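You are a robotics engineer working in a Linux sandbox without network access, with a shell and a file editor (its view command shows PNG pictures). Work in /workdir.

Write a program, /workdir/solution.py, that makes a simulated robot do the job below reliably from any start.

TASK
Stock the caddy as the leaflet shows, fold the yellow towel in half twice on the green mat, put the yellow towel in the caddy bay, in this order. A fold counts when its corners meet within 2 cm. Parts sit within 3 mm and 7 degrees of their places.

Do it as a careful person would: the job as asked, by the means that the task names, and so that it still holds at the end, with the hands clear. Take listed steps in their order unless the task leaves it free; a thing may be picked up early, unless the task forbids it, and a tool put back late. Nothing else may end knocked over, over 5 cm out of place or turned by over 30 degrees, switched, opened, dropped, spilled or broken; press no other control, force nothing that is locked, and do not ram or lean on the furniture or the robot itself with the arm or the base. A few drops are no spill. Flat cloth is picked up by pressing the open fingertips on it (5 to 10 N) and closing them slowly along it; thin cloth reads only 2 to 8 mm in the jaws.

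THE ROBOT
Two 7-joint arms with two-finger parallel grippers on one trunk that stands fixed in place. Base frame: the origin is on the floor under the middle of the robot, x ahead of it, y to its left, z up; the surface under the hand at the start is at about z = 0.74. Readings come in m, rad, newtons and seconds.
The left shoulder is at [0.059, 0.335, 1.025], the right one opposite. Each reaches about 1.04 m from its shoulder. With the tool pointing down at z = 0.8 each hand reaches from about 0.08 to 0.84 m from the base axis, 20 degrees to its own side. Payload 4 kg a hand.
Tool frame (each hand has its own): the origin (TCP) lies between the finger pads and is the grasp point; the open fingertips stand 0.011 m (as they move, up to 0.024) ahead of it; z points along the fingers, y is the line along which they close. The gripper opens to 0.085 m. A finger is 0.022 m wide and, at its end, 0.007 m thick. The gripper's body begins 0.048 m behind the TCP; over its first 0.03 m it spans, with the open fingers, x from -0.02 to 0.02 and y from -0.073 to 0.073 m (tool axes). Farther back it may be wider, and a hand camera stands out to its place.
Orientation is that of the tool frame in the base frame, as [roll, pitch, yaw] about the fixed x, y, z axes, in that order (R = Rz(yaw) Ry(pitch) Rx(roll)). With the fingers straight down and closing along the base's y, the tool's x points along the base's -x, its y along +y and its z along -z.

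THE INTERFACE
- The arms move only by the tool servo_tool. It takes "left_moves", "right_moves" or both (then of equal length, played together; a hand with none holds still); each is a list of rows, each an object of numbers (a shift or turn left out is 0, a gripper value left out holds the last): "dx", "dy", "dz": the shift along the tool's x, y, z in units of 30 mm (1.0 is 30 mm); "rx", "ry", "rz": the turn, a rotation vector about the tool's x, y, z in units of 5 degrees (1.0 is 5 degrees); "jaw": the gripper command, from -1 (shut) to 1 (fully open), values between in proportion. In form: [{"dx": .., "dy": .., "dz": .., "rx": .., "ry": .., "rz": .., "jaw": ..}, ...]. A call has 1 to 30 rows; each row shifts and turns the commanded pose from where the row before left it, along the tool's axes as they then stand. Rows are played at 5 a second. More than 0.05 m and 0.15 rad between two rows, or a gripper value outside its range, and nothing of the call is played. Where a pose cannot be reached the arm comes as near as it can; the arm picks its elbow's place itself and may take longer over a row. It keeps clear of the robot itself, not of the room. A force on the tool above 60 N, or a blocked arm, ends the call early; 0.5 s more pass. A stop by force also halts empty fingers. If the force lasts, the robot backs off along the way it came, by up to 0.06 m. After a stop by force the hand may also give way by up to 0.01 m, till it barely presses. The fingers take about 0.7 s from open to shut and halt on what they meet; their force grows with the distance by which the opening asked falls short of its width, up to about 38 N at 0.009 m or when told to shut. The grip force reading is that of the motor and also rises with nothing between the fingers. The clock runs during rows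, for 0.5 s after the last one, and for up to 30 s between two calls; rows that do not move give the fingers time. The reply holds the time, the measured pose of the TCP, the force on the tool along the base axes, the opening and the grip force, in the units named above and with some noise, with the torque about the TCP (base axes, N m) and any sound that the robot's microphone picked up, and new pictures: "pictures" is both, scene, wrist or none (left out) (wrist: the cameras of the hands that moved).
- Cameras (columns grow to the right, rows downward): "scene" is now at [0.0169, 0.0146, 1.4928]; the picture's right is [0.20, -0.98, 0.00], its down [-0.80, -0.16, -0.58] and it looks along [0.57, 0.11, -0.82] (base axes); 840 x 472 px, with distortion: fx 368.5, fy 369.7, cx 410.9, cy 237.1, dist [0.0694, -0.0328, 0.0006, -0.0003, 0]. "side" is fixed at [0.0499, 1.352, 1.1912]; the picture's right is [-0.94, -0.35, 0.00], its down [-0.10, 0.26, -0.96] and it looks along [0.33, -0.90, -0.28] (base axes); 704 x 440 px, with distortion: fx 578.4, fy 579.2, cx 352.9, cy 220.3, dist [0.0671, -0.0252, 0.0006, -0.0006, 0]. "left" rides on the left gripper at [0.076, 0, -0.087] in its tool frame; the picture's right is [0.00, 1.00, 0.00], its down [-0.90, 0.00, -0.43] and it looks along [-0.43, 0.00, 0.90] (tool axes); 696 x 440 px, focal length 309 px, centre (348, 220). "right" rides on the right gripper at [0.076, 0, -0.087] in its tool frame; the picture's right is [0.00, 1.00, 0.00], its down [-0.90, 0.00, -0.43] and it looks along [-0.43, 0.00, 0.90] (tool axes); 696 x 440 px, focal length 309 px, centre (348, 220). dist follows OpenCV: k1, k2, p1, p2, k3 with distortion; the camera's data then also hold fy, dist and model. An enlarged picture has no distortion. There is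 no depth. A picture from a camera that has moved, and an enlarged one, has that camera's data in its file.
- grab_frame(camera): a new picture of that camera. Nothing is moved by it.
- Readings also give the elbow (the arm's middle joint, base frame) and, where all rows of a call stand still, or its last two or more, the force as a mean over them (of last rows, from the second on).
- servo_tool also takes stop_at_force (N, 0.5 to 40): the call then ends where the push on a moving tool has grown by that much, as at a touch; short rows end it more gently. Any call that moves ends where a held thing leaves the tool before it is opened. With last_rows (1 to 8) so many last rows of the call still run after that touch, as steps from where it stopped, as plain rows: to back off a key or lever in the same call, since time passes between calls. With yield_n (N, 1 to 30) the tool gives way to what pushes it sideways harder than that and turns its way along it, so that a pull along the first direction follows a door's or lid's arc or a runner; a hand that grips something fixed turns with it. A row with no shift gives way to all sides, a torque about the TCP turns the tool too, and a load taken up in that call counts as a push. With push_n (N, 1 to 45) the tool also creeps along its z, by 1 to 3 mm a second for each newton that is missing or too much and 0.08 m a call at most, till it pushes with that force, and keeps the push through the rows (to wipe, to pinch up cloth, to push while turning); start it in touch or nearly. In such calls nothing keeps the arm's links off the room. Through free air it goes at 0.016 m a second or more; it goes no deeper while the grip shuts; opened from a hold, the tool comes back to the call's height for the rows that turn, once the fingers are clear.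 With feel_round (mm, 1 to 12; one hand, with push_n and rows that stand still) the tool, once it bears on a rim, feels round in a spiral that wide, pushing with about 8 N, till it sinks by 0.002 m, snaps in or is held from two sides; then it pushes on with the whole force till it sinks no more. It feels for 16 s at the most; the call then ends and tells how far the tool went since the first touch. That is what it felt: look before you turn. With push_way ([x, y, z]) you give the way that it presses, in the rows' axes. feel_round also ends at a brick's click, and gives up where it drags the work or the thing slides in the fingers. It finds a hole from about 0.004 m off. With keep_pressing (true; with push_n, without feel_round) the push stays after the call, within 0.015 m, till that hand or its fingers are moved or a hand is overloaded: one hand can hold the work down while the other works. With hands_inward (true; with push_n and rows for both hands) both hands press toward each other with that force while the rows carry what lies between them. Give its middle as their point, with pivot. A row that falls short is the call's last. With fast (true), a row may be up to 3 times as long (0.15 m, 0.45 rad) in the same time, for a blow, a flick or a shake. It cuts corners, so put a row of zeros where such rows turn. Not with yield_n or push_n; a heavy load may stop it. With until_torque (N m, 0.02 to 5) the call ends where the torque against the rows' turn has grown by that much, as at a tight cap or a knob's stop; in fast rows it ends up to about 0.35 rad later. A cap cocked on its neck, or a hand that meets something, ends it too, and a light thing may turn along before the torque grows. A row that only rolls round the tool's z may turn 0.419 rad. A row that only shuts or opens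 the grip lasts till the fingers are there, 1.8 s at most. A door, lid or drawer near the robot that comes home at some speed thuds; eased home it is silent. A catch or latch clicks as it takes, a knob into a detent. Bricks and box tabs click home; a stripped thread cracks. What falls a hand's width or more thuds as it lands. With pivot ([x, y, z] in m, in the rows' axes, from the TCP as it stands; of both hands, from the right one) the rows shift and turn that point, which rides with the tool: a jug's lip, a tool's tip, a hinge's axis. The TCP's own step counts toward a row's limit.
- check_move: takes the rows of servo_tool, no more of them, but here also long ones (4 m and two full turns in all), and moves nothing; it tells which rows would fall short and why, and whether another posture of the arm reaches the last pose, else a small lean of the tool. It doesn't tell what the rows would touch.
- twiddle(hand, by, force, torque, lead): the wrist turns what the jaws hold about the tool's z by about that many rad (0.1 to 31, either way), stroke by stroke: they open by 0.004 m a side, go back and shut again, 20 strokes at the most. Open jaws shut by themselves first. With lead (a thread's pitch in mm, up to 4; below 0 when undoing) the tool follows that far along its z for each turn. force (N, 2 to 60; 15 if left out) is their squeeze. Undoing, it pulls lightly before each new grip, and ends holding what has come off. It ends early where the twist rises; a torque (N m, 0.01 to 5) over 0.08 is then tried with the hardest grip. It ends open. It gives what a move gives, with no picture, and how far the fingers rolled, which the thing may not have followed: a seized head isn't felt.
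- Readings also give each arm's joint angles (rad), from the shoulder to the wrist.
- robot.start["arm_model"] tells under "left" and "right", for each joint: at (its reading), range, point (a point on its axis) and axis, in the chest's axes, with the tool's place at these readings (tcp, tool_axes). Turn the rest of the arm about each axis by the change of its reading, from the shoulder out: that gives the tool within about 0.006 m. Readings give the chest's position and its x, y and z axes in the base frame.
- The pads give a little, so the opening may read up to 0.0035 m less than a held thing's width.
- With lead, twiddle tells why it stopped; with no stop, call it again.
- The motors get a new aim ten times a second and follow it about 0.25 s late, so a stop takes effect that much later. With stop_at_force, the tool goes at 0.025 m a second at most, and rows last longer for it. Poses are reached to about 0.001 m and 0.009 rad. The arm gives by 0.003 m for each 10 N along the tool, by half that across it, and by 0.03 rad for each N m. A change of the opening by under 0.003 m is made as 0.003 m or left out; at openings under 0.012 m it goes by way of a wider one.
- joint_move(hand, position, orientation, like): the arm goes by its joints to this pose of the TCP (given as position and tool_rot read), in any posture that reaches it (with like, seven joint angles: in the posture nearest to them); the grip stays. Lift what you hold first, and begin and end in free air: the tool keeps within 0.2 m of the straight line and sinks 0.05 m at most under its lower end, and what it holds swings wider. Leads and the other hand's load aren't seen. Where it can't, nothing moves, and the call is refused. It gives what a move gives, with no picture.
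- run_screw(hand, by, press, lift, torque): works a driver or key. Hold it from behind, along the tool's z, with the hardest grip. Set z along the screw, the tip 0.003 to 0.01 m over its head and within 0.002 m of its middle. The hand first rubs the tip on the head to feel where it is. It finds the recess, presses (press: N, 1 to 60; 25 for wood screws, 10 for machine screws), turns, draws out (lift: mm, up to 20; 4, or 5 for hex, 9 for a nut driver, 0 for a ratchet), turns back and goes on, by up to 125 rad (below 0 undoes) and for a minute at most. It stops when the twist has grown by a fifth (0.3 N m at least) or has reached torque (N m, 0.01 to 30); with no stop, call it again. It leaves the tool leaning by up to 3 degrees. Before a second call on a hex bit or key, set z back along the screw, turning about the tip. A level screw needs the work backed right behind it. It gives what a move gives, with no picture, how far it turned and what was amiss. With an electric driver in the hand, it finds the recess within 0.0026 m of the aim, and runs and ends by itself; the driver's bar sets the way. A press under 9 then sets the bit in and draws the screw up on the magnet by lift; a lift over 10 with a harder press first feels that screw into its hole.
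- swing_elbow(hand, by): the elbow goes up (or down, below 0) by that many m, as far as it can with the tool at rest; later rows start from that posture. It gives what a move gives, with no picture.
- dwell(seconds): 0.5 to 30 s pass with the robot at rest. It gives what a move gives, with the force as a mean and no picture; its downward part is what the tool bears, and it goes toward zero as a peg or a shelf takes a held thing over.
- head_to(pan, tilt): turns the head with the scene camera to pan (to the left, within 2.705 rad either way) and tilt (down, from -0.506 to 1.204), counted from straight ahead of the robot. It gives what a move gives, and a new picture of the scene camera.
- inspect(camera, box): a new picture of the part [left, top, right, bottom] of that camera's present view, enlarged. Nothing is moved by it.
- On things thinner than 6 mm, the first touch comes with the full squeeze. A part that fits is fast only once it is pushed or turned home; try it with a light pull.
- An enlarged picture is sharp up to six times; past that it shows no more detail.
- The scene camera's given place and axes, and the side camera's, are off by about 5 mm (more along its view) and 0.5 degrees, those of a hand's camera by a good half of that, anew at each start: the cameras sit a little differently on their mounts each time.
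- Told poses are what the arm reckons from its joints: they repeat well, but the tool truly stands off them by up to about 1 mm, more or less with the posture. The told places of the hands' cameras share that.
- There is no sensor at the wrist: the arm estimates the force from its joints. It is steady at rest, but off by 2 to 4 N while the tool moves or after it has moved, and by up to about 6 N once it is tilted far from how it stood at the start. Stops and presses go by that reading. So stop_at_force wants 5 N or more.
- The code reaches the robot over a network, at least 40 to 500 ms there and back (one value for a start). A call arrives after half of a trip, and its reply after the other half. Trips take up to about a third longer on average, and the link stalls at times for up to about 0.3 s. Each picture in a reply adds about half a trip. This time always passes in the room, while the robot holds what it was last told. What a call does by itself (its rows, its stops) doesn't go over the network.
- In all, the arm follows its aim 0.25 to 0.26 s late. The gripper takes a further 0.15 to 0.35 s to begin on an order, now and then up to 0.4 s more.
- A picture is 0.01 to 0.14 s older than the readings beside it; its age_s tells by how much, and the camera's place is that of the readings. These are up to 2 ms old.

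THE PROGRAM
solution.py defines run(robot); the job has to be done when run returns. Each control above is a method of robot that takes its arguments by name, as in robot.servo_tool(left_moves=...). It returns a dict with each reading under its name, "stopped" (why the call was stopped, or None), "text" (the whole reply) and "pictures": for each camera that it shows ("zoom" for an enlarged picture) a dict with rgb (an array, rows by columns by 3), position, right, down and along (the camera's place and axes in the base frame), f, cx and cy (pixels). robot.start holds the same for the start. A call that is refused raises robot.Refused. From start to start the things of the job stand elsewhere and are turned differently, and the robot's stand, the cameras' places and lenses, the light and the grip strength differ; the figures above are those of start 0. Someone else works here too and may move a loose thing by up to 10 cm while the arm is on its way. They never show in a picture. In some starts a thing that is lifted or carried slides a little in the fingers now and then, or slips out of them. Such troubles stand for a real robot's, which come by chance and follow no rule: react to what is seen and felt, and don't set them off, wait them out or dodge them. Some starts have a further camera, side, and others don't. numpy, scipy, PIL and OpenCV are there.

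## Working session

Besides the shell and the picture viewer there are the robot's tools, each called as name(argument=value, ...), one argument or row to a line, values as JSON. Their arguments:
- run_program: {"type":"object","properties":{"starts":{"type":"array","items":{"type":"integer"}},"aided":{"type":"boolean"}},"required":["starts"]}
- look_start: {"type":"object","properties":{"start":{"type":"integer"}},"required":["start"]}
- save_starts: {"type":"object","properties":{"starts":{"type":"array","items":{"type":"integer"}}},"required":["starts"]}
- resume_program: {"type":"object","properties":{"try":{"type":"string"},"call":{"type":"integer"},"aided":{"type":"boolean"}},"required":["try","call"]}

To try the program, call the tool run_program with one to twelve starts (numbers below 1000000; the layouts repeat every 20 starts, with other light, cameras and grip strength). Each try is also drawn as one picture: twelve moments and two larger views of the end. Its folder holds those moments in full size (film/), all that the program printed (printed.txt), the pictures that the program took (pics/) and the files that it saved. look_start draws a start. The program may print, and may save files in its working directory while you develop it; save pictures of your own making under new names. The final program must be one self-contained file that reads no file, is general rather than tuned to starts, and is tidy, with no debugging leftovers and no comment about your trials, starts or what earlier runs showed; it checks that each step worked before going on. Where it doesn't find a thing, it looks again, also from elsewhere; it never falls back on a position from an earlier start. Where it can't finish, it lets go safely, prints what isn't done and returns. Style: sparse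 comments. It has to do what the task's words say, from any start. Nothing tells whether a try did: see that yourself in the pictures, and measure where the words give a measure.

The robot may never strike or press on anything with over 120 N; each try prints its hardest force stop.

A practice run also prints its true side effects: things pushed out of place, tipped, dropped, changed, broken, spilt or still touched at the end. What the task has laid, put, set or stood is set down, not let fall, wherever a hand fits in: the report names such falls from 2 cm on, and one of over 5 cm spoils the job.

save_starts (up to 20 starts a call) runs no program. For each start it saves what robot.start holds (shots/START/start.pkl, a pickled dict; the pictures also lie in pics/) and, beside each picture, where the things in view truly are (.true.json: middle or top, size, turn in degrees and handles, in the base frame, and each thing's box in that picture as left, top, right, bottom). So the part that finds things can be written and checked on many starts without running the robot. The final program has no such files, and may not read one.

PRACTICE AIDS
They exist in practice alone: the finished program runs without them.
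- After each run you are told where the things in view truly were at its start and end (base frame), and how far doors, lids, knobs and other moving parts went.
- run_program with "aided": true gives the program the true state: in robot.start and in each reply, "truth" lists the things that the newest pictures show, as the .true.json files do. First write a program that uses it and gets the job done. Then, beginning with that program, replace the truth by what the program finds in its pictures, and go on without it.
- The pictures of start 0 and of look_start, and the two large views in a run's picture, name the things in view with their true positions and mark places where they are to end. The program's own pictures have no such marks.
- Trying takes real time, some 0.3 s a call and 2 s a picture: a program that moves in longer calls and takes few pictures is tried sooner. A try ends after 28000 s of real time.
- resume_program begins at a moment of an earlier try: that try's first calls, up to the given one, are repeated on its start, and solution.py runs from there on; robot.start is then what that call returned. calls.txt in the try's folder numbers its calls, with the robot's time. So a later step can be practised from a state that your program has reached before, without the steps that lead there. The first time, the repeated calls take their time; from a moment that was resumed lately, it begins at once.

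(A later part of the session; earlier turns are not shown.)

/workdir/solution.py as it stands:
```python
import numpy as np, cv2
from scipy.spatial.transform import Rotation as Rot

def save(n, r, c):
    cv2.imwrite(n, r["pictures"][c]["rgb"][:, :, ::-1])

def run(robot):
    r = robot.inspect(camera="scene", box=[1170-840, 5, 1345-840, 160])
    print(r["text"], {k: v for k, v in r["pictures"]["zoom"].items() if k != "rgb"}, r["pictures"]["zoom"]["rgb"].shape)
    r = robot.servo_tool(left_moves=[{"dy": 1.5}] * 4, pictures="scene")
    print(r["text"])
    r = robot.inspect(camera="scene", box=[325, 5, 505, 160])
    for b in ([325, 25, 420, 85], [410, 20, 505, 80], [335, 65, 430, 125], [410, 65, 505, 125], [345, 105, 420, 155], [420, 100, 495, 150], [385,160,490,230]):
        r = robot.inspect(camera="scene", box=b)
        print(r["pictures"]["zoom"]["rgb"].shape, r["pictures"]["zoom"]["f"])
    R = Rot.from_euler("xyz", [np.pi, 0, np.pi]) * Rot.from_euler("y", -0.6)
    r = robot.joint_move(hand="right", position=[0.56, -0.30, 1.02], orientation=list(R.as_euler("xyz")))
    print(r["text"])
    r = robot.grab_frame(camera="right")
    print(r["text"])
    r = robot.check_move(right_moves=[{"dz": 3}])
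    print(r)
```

View /workdir/tmp/m.png

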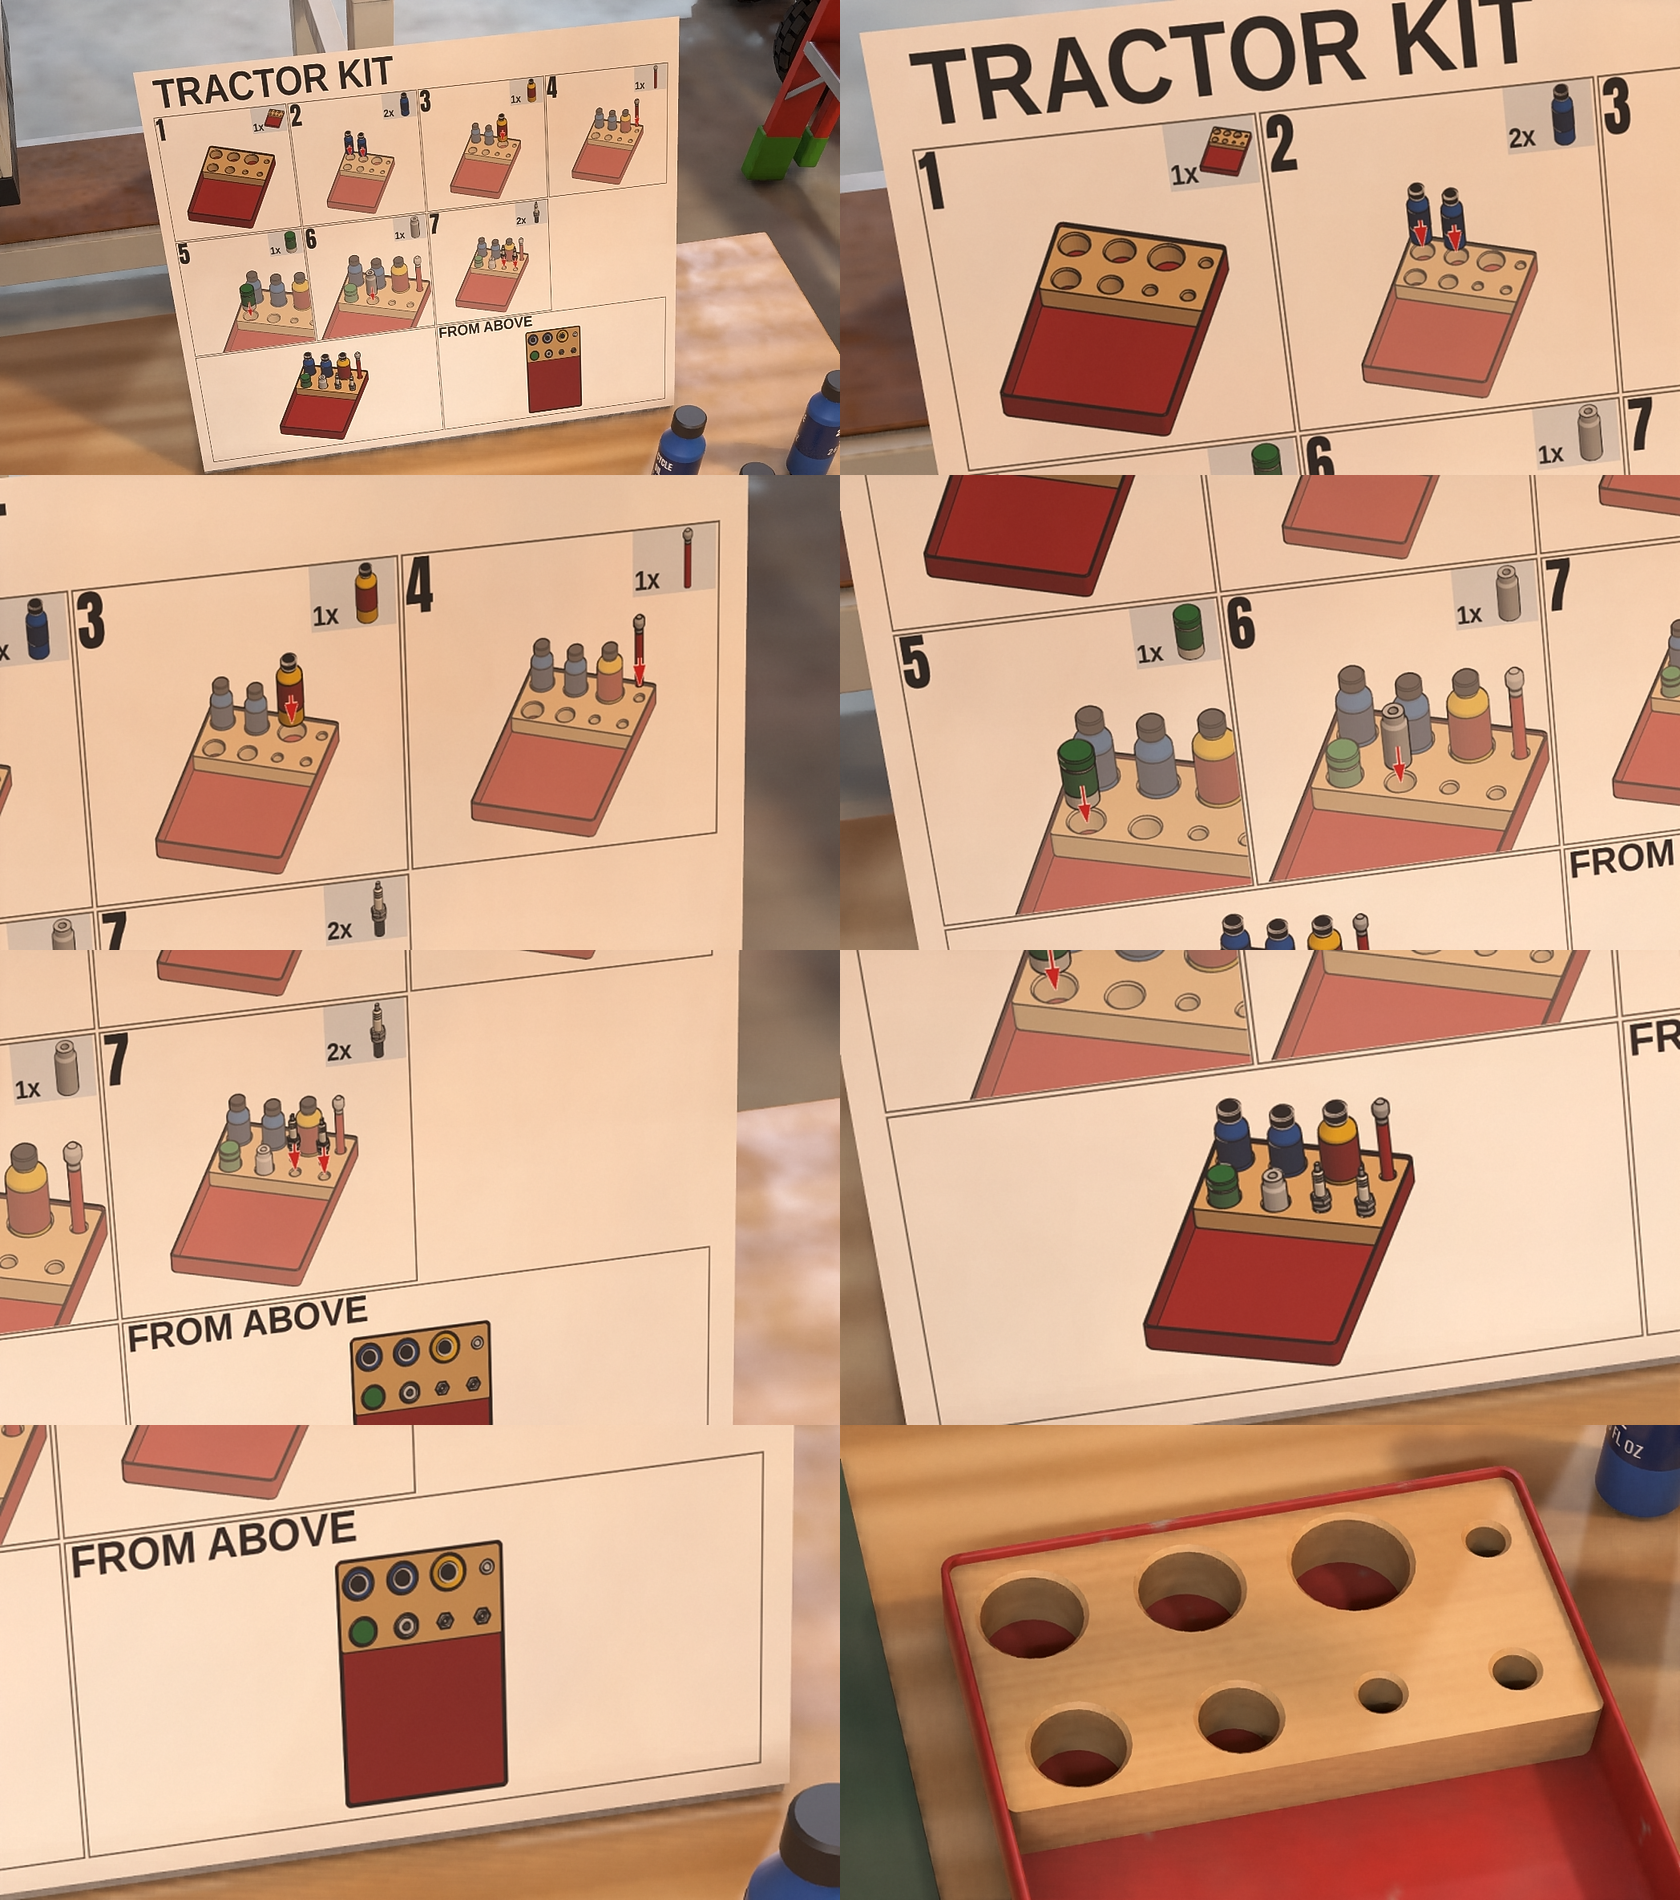

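```bash
cd /workdir; mkdir -p src exp; cat > src/base.py <<'EOF'
import time

import cv2
import numpy as np
from scipy import ndimage
from scipy.optimize import least_squares
from scipy.spatial.transform import Rotation as Rot

HANDS = ("left", "right")
DOWN = np.diag([-1.0, 1.0, -1.0])
MAX_OPEN = 0.085
UP = np.array([0.0, 0.0, 1.0])


def unit(v):
    v = np.asarray(v, float)
    return v / (np.linalg.norm(v) + 1e-12)


def norm(v):
    return float(np.linalg.norm(v))


def wrap(a):
    return (a + np.pi) % (2 * np.pi) - np.pi


def heading(a):
    return np.array([np.cos(a), np.sin(a)])


def bearing(v):
    return float(np.arctan2(v[1], v[0]))


def at(xy, z):
    return np.array([xy[0], xy[1], z], float)


def turn(axis, angle):
    return Rot.from_rotvec(unit(axis) * angle).as_matrix()


def down(yaw):
    """Fingers straight down; at yaw 0 they close along y with the camera toward the robot."""
    return turn(UP, yaw) @ DOWN


def yaw_of(R):
    return float(np.arctan2(-R[0, 1], R[1, 1]))


class View:
    """A picture with its camera."""

    def __init__(self, pic):
        self.rgb = np.ascontiguousarray(pic["rgb"])
        self.pos = np.array(pic["position"], float)
        u, _, vt = np.linalg.svd(np.array([pic["right"], pic["down"], pic["along"]], float).T)
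        self.R = u @ vt
        self.K = np.array([[pic["f"], 0, pic["cx"]], [0, pic.get("fy", pic["f"]), pic["cy"]], [0, 0, 1]], float)
        self.dist = np.array(pic.get("dist", np.zeros(5)), float)

    def project(self, points):
        c = (np.asarray(points, float) - self.pos) @ self.R
        z = np.maximum(c[..., 2], 1e-3)
        x, y = c[..., 0] / z, c[..., 1] / z
        if self.dist.any():
            k1, k2, p1, p2, k3 = self.dist
            r2 = x * x + y * y
            q = np.minimum(r2, 2.5)
            s = 1 + q * (k1 + q * (k2 + q * k3))
            x, y = x * s + 2 * p1 * x * y + p2 * (r2 + 2 * x * x), y * s + p1 * (r2 + 2 * y * y) + 2 * p2 * x * y
        return np.stack([self.K[0, 0] * x + self.K[0, 2], self.K[1, 1] * y + self.K[1, 2]], -1)

    def rays(self, pixels):
        px = np.asarray(pixels, float)
        n = cv2.undistortPoints(px.reshape(-1, 1, 2), self.K, self.dist).reshape(-1, 2)
        d = np.c_[n, np.ones(len(n))] @ self.R.T
        return (d / np.linalg.norm(d, axis=1, keepdims=True)).reshape(px.shape[:-1] + (3,))

    def on_level(self, pixels, z):
        d = self.rays(pixels)
        return self.pos + d * ((z - self.pos[2]) / d[..., 2:3])

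    def sample(self, points, image=None):
        px = self.project(points).astype(np.float32)
        return cv2.remap(self.rgb if image is None else image, px[..., 0], px[..., 1], cv2.INTER_LINEAR)


class Body:
    """The robot with its last readings."""

    def __init__(self, robot):
        self.robot = robot
        self.state = {}
        self.note(robot.start)
        self.jaw = {h: 2 * min(self.width(h), MAX_OPEN) / MAX_OPEN - 1 for h in HANDS}

    def note(self, reply):
        self.state.update(reply)
        return reply

    def pos(self, hand):
        return np.array(self.state[hand + "_position"], float)

    def rot(self, hand):
        return Rot.from_euler("xyz", self.state[hand + "_tool_rot"]).as_matrix()

    def width(self, hand):
        return self.state[hand + "_gripper_width"]

    def force(self, hand):
        return np.array(self.state[hand + "_force"], float)

    def joints(self, hand):
        return np.array(self.state[hand + "_joint angles"], float)

    def rows(self, paths, speed=0.2, spin=0.7):
        """Rows through the waypoints (position, rotation, opening) of each hand; None keeps the value."""
        now = {h: (self.pos(h), self.rot(h), self.jaw[h]) for h in paths}
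        out = {h: [] for h in paths}
        for points in zip(*paths.values()):
            legs, n = {}, 1
            for h, point in zip(paths, points):
                p0, R0, j0 = now[h]
                p, R, w = (tuple(point) + (None, None))[:3]
                p = p0 if p is None else np.asarray(p, float)
                R = R0 if R is None else R
                j = j0 if w is None else float(np.clip(2 * w / MAX_OPEN - 1, -1, 1))
                rv = Rot.from_matrix(R0.T @ R).as_rotvec()
                legs[h] = (p, R, j, rv)
                n = max(n, int(np.ceil(norm(p - p0) / (0.2 * speed) - 1e-6)), int(np.ceil(norm(rv) / (0.2 * spin))))
            for h, (p, R, j, rv) in legs.items():
                p0, R0, j0 = now[h]
                for i in range(n):
                    Ri = R0 @ Rot.from_rotvec(rv * i / n).as_matrix()
                    step = np.r_[Ri.T @ (p - p0) / n / 0.03, np.degrees(rv) / n / 5, j0 + (j - j0) * (i + 1) / n]
                    step[6] = np.clip(step[6], -1, 1)
                    out[h].append(dict(zip(("dx", "dy", "dz", "rx", "ry", "rz", "jaw"), map(float, step))))
                now[h] = (p, R, j)
        return out

    def play(self, rows, pictures=None, **options):
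        n = len(next(iter(rows.values())))
        for i in range(0, n, 30):
            call = {h + "_moves": r[i:i + 30] for h, r in rows.items()}
            if pictures and i + 30 >= n:
                call["pictures"] = pictures
            reply = self.note(self.robot.servo_tool(**call, **options))
            for h, r in rows.items():
                self.jaw[h] = r[i:i + 30][-1]["jaw"]
            if reply["stopped"]:
                break
        return reply

    def go(self, paths, speed=0.2, spin=0.7, **options):
        return self.play(self.rows(paths, speed, spin), **options)

    def move(self, hand, p=None, R=None, w=None, **options):
        return self.go({hand: [(p, R, w)]}, **options)
EOF
cat > exp/dbg.py <<'EOF'


def show(b, tag=""):
    s = b.state
    print(tag, "t", s["clock"], "stop", s.get("stopped"))
    for h in HANDS:
        print("   ", h, s[h + "_position"], "yaw %.0f" % np.degrees(yaw_of(b.rot(h))), "F", s[h + "_force"], "w", s[h + "_gripper_width"], "g", s[h + "_grasp_force"], "q", s[h + "_joint angles"])
    t = towel(b)
    if t:
        print("    towel", t["own_corners"], t["lies_open"], t["top_z"])


def towel(b):
    for t in b.state.get("truth", []):
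        if t["name"] == "yellow towel":
            return t
EOF
cat > mk.sh <<'EOF'
#!/bin/bash
cat "$@" > /workdir/solution.py
python3 -m py_compile /workdir/solution.py
EOF
chmod +x mk.sh
cat > exp/e1.py <<'EOF'


def run(robot):
    b = Body(robot)
    t0 = time.time()
    t = towel(b)
    c = np.array(t["centre"])
    b.move("left", at(c[:2] + [-0.03, 0], 0.90), down(0.5), pictures="both")
    show(b, "over")
    robot.inspect(camera="left", box=[174, 60, 522, 280])
    r = b.move("left", at(c[:2], 0.90), down(0.5), 0.06)
    r = b.move("left", at(c[:2], 0.745), stop_at_force=6, pictures="both")
    print(r["text"])
    show(b, "down")
    b.go({"left": [(None, None, w) for w in np.linspace(0.06, 0, 8)] + [(None, None, 0)] * 3}, pictures="both")
    show(b, "shut")
    b.move("left", at([0.5, 0.25], 1.15), pictures="both", speed=0.15)
    show(b, "up")
    b.note(robot.grab_frame(camera="side"))
    print(time.time() - t0)
EOF
./mk.sh src/base.py exp/dbg.py exp/e1.py
```

```text
(no output)
```

run_program(
  starts=[5],
  aided=true,
)

```text
start 5: the program ran to its end; ended at 18 s after 7 calls; force stops 0; side effects: caddy towel is still touched; picture: runs/003_start5/film.png
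truly, at the start (base frame, m): mix oil bottle middle [0.64, -0.379, 0.789], turned -80.0 degrees; mix oil bottle middle [0.653, -0.511, 0.789], turned 44.0 degrees; fuel stabilizer bottle middle [0.559, -0.399, 0.796], turned 6.0 degrees; grease jar middle [0.352, -0.54, 0.769], turned -150.0 degrees; plug socket middle [0.421, -0.457, 0.771], turned 124.0 degrees; long spark plug middle [0.36, -0.382, 0.787], turned 0.0 degrees; long spark plug middle [0.36, -0.43, 0.787], turned 0.0 degrees; tire gauge middle [0.36, -0.478, 0.808], turned 0.0 degrees; yellow towel middle [0.468, 0.172, 0.764], its own corners [[0.45, 0.198, 0.743], [0.419, 0.077, 0.778], [0.403, 0.109, 0.769], [0.565, 0.206, 0.743]], 26% lying open; green mat top [0.5, 0.135, 0.742], turned -90.0 degrees; caddy bay top [0.419, -0.21, 0.744], turned -90.0 degrees; tractor caddy middle [0.475, -0.21, 0.757], turned -90.0 degrees
truly, at the end (base frame, m): mix oil bottle middle [0.64, -0.379, 0.789], turned -80.0 degrees; mix oil bottle middle [0.653, -0.511, 0.789], turned 44.0 degrees; fuel stabilizer bottle middle [0.559, -0.399, 0.796], turned 6.0 degrees; grease jar middle [0.352, -0.54, 0.769], turned -150.0 degrees; plug socket middle [0.421, -0.457, 0.771], turned 124.0 degrees; long spark plug middle [0.36, -0.382, 0.787], turned 0.0 degrees; long spark plug middle [0.36, -0.43, 0.787], turned 0.0 degrees; tire gauge middle [0.36, -0.478, 0.808], turned 0.0 degrees; yellow towel middle [0.491, 0.25, 1.11], its own corners [[0.434, 0.251, 1.054], [0.438, 0.164, 1.118], [0.441, 0.191, 1.151], [0.569, 0.253, 0.993]], 15% lying open; green mat top [0.5, 0.135, 0.742], turned -90.0 degrees; caddy bay top [0.419, -0.21, 0.744], turned -90.0 degrees; tractor caddy middle [0.475, -0.21, 0.757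], turned -90.0 degrees
g 0.1 q [0.494, 0.436, 1.213, 1.445, -0.408, 1.536, -2.44]
    towel [[0.45, 0.198, 0.743], [0.419, 0.077, 0.778], [0.403, 0.109, 0.769], [0.565, 0.206, 0.743]] 0.26 0.797
clock: 9.9
left_position: [0.4695, 0.1712, 0.7646]
left_tool_rot: [-3.141, -0.001, -2.635]
left_force: [0.7, 1.4, 2.2]
left_wrist_torque: [-0.41, -0.07, -0.04]
left_gripper_width: 0.0603
left_grasp_force: 0.2
left_joint angles: [0.236, 0.73, -0.192, 1.874, 0.237, 0.562, 2.053]
left_elbow: [0.3331, 0.2701, 1.3391]
right_position: [0.4707, -0.4492, 1.0811]
right_tool_rot: [-3.14, 0.002, -3.14]
right_force: [0.6, 1.8, -0.5]
right_wrist_torque: [-0.25, 0.04, -0.06]
right_gripper_width: 0.0853
right_grasp_force: 0.2
right_joint angles: [0.496, 0.436, 1.213, 1.445, -0.408, 1.536, -2.44]
right_elbow: [0.226, -0.2511, 1.404]
left joints allow a turn about the tool's z of: [1.745, -6.283]
chest position: [0.0, -0.0001, 1.0246]
chest axes: [[1.0, 0.0, 0.0], [0.0, 1.0, 0.0], [0.0, 0.0, 1.0]]
head pan, tilt: [-0.213, 1.016]
stopped in row 4 (left hand): the force on the tool changed by as much as was asked; the commanded pose now lies on the row's line, as far along as the tool got
down t 9.9 stop stopped in row 4 (left hand): the force on the tool changed by as much as was asked; the commanded pose now lies on the row's line, as far along as the tool got
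    left [0.4695, 0.1712, 0.7646] yaw 29 F [0.7, 1.4, 2.2] w 0.0603 g 0.2 q [0.236, 0.73, -0.192, 1.874, 0.237, 0.562, 2.053]
    right [0.4707, -0.4492, 1.0811] yaw 0 F [0.6, 1.8, -0.5] w 0.0853 g 0.2 q [0.496, 0.436, 1.213, 1.445, -0.408, 1.536, -2.44]
    towel [[0.45, 0.198, 0.742], [0.42, 0.086, 0.782], [0.409, 0.113, 0.771], [0.565, 0.206, 0.743]] 0.25 0.794
shut t 14.6 stop None
    left [0.473, 0.1667, 0.7712] yaw 29 F [3.1, -4.7, 10.9] w 0.0087 g 22.1 q [0.234, 0.714, -0.201, 1.874, 0.239, 0.555, 2.056]
    right [0.4707, -0.4494, 1.0811] yaw 0 F [0.4, 1.8, -0.5] w 0.0853 g 0.0 q [0.496, 0.436, 1.213, 1.445, -0.408, 1.536, -2.44]
    towel [[0.449, 0.198, 0.743], [0.427, 0.096, 0.784], [0.418, 0.118, 0.771], [0.565, 0.206, 0.743]] 0.22 0.8
up t 18.0 stop None
    left [0.5, 0.2505, 1.144] yaw 29 F [0.2, 0.5, -0.7] w 0.0075 g 17.5 q [-0.009, 0.339, -0.291, 1.147, 0.098, 1.667, 2.382]
    right [0.4709, -0.4492, 1.0811] yaw 0 F [1.0, 2.2, -1.4] w 0.0853 g 0.1 q [0.496, 0.436, 1.213, 1.445, -0.408, 1.536, -2.44]
    towel [[0.434, 0.252, 1.054], [0.438, 0.165, 1.118], [0.442, 0.191, 1.151], [0.564, 0.253, 0.992]] 0.15 1.175
69.21212100982666
```

```bash
cd /workdir; d=$(ls -d runs/* | tail -1); echo $d; cat $d/printed.txt; cat $d/calls.txt; ls $d/pics
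```

```text
runs/003_start5
over t 1.6 stop None
    left [0.4381, 0.1723, 0.899] yaw 29 F [0.8, 0.8, -0.8] w 0.0853 g 0.1 q [0.185, 0.435, -0.284, 1.845, 0.152, 0.885, 2.105]
    right [0.4708, -0.4492, 1.0811] yaw 0 F [-1.3, 1.7, 0.0] w 0.0853 g 0.1 q [0.494, 0.436, 1.213, 1.445, -0.408, 1.536, -2.44]
    towel [[0.45, 0.198, 0.743], [0.419, 0.077, 0.778], [0.403, 0.109, 0.769], [0.565, 0.206, 0.743]] 0.26 0.797
clock: 9.9
left_position: [0.4695, 0.1712, 0.7646]
left_tool_rot: [-3.141, -0.001, -2.635]
left_force: [0.7, 1.4, 2.2]
left_wrist_torque: [-0.41, -0.07, -0.04]
left_gripper_width: 0.0603
left_grasp_force: 0.2
left_joint angles: [0.236, 0.73, -0.192, 1.874, 0.237, 0.562, 2.053]
left_elbow: [0.3331, 0.2701, 1.3391]
right_position: [0.4707, -0.4492, 1.0811]
right_tool_rot: [-3.14, 0.002, -3.14]
right_force: [0.6, 1.8, -0.5]
right_wrist_torque: [-0.25, 0.04, -0.06]
right_gripper_width: 0.0853
right_grasp_force: 0.2
right_joint angles: [0.496, 0.436, 1.213, 1.445, -0.408, 1.536, -2.44]
right_elbow: [0.226, -0.2511, 1.404]
left joints allow a turn about the tool's z of: [1.745, -6.283]
chest position: [0.0, -0.0001, 1.0246]
chest axes: [[1.0, 0.0, 0.0], [0.0, 1.0, 0.0], [0.0, 0.0, 1.0]]
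head pan, tilt: [-0.213, 1.016]
stopped in row 4 (left hand): the force on the tool changed by as much as was asked; the commanded pose now lies on the row's line, as far along as the tool got
down t 9.9 stop stopped in row 4 (left hand): the force on the tool changed by as much as was asked; the commanded pose now lies on the row's line, as far along as the tool got
    left [0.4695, 0.1712, 0.7646] yaw 29 F [0.7, 1.4, 2.2] w 0.0603 g 0.2 q [0.236, 0.73, -0.192, 1.874, 0.237, 0.562, 2.053]
    right [0.4707, -0.4492, 1.0811] yaw 0 F [0.6, 1.8, -0.5] w 0.0853 g 0.2 q [0.496, 0.436, 1.213, 1.445, -0.408, 1.536, -2.44]
    towel [[0.45, 0.198, 0.742], [0.42, 0.086, 0.782], [0.409, 0.113, 0.771], [0.565, 0.206, 0.743]] 0.25 0.794
shut t 14.6 stop None
    left [0.473, 0.1667, 0.7712] yaw 29 F [3.1, -4.7, 10.9] w 0.0087 g 22.1 q [0.234, 0.714, -0.201, 1.874, 0.239, 0.555, 2.056]
    right [0.4707, -0.4494, 1.0811] yaw 0 F [0.4, 1.8, -0.5] w 0.0853 g 0.0 q [0.496, 0.436, 1.213, 1.445, -0.408, 1.536, -2.44]
    towel [[0.449, 0.198, 0.743], [0.427, 0.096, 0.784], [0.418, 0.118, 0.771], [0.565, 0.206, 0.743]] 0.22 0.8
up t 18.0 stop None
    left [0.5, 0.2505, 1.144] yaw 29 F [0.2, 0.5, -0.7] w 0.0075 g 17.5 q [-0.009, 0.339, -0.291, 1.147, 0.098, 1.667, 2.382]
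    right [0.4709, -0.4492, 1.0811] yaw 0 F [1.0, 2.2, -1.4] w 0.0853 g 0.1 q [0.496, 0.436, 1.213, 1.445, -0.408, 1.536, -2.44]
    towel [[0.434, 0.252, 1.054], [0.438, 0.165, 1.118], [0.442, 0.191, 1.151], [0.564, 0.253, 0.992]] 0.15 1.175
69.21212100982666
1 1.6 s servo_tool
2 1.9 s inspect
3 3.4 s servo_tool
4 9.9 s servo_tool
5 14.6 s servo_tool
6 18.0 s servo_tool
7 18.3 s grab_frame
000_left.json
000_left.png
000_right.json
000_right.png
000_scene.json
000_scene.png
000_side.json
000_side.png
001_left.json
001_left.png
001_scene.json
001_scene.png
002_zoom.json
002_zoom.png
004_left.json
004_left.png
004_scene.json
004_scene.png
005_left.json
005_left.png
005_scene.json
005_scene.png
006_left.json
006_left.png
006_scene.json
006_scene.png
007_side.json
007_side.png
```

```bash
cd /workdir; cat > mont.py <<'EOF'
import sys, glob, cv2, numpy as np, os
# usage: mont.py rundir cols width pattern...
d=sys.argv[1]
if not os.path.isdir(d): d=sorted(glob.glob(f'runs/{d}*'))[0]
cols=int(sys.argv[2]); W=int(sys.argv[3]); H=int(W*0.6)
fs=[]
for p in sys.argv[4:]:
    g=sorted(glob.glob(f'{d}/pics/{p}*.png')) or sorted(glob.glob(f'{d}/{p}*.png')) or sorted(glob.glob(f'{d}/{p}*.jpg'))
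    fs+=g
ims=[]
for f in fs:
    im=cv2.imread(f); s=min(W/im.shape[1],H/im.shape[0])
    im=cv2.resize(im,None,fx=s,fy=s,interpolation=cv2.INTER_AREA if s<1 else cv2.INTER_CUBIC)
    c=np.zeros((H,W,3),np.uint8); c[:min(H,im.shape[0]),:min(W,im.shape[1])]=im[:H,:W]
    cv2.putText(c,os.path.basename(f)[:-4],(4,16),0,0.55,(0,0,0),3); cv2.putText(c,os.path.basename(f)[:-4],(4,16),0,0.55,(255,255,255),1)
    ims.append(c)
while len(ims)%cols: ims.append(np.zeros((H,W,3),np.uint8))
cv2.imwrite('tmp/m.png',np.vstack([np.hstack(ims[i:i+cols]) for i in range(0,len(ims),cols)]))
print(len(fs))
EOF
python3 mont.py 003 2 800 001_left 002 004_left 005_left 006 007
```

```text
7
```

View /workdir/tmp/m.png

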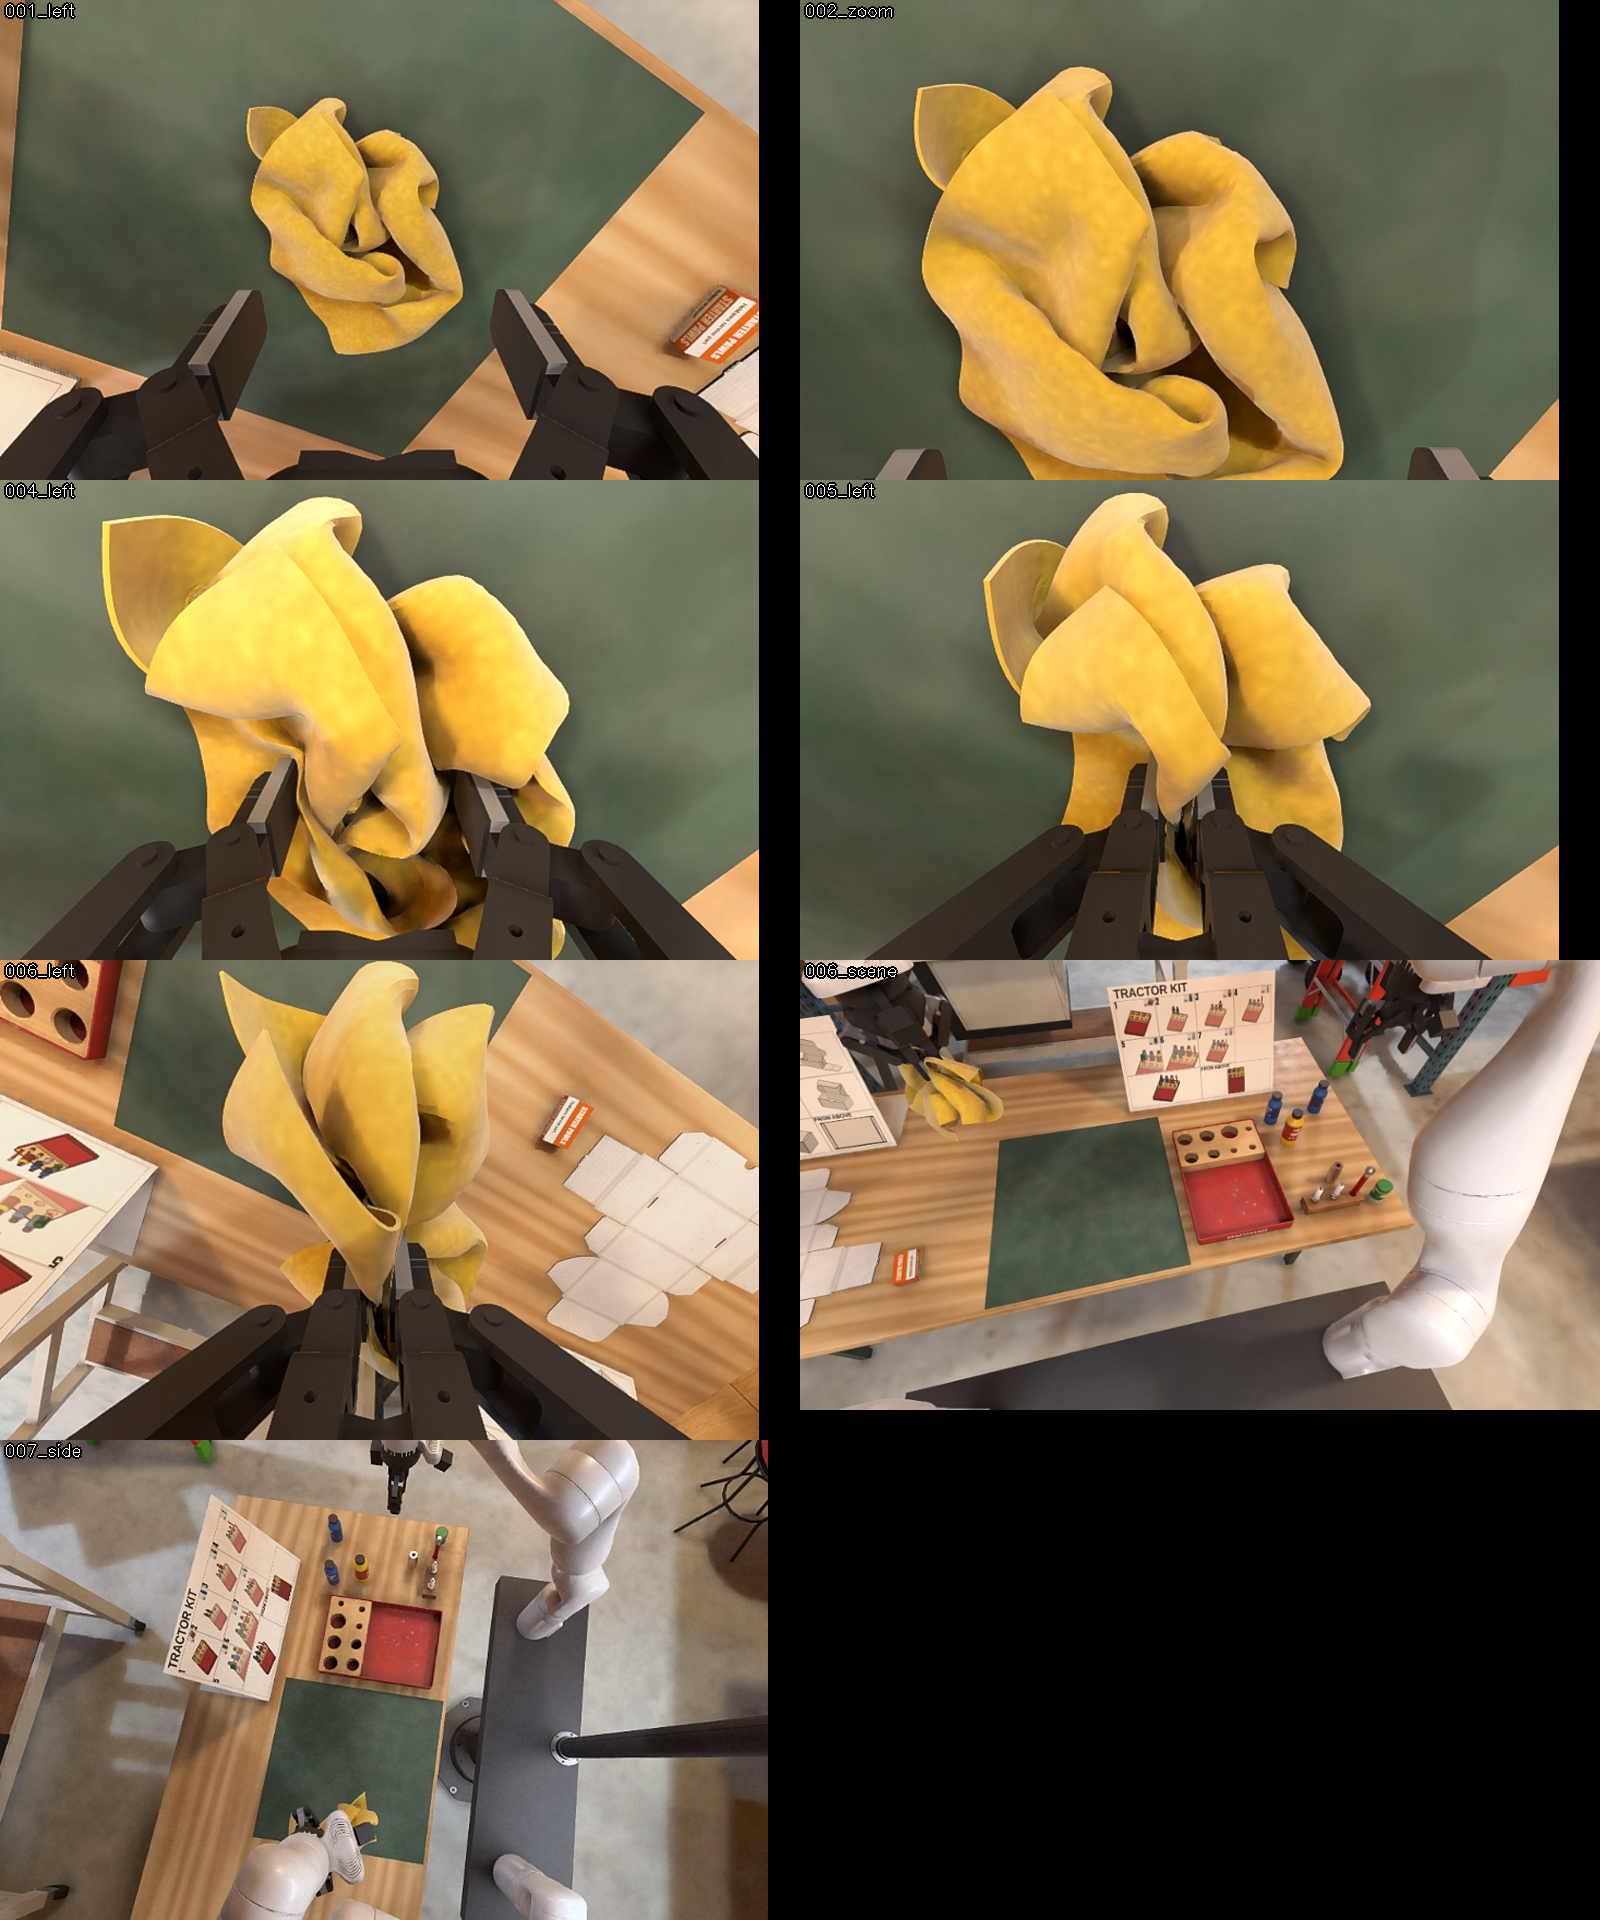

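```bash
cd /workdir; cat >> exp/dbg.py <<'EOF'


def thing(b, name):
    for t in b.state.get("truth", []):
        if t["name"] == name:
            return t


def tip(w):
    return 0.011 + 0.055 * (np.sqrt(1 - ((w / 2 - 0.005) / 0.057) ** 2) - 0.753)


def pinch(b, hand, xy, yaw, w=0.04, z=0.742, hover=0.84, pictures=None):
    b.move(hand, at(xy, hover), down(yaw), w)
    b.move(hand, at(xy, z + tip(w) + 0.012), speed=0.12)
    b.play({hand: [{"jaw": b.jaw[hand]}] * 3 + [{"jaw": float(j)} for j in np.linspace(b.jaw[hand], -1, 7)[1:]] + [{"jaw": -1}] * 2}, push_n=7, pictures=pictures)
EOF
cat > exp/e2.py <<'EOF'


def run(robot):
    b = Body(robot)
    t0 = time.time()
    t = towel(b)
    c = np.array(t["centre"])
    mat = np.array(thing(b, "green mat")["top"])
    cs = np.array(t["own_corners"])
    k = cs[np.argmax(np.linalg.norm(cs[:, :2] - c[:2], axis=1))]
    d = unit((k - c)[:2])
    yaw = bearing(d) % np.pi + 0.0
    if yaw < 0.5: yaw += np.pi
    b.move("left", at(mat[:2], 1.0), down(1.2))
    b.move("left", at(k[:2], 0.9), down((1.2 + yaw) / 2))
    pinch(b, "left", k[:2] - 0.015 * d, yaw, 0.05, pictures="wrist")
    show(b, "shut")
    b.move("left", at(mat[:2], 1.22), down(np.pi / 2 + 0.2), pictures="both", speed=0.15)
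    show(b, "up")
    b.note(robot.grab_frame(camera="side"))
    a = mat[:2] + [0.0, -0.15]
    e = mat[:2] + [0.0, 0.25]
    b.go({"left": [(at(a, 1.18),), (at(e, 0.80),)]}, speed=0.15, pictures="both")
    show(b, "laid")
    b.go({"left": [(None, None, 0.05), (None, None, 0.05), (None, None, 0.05), (at(e, 0.9),), (at(mat[:2] + [0, -0.1], 1.05), None, 0.085)]}, pictures="both")
    show(b, "end")
    print(time.time() - t0)
EOF
./mk.sh src/base.py exp/dbg.py exp/e2.py
```

```text
(no output)
```

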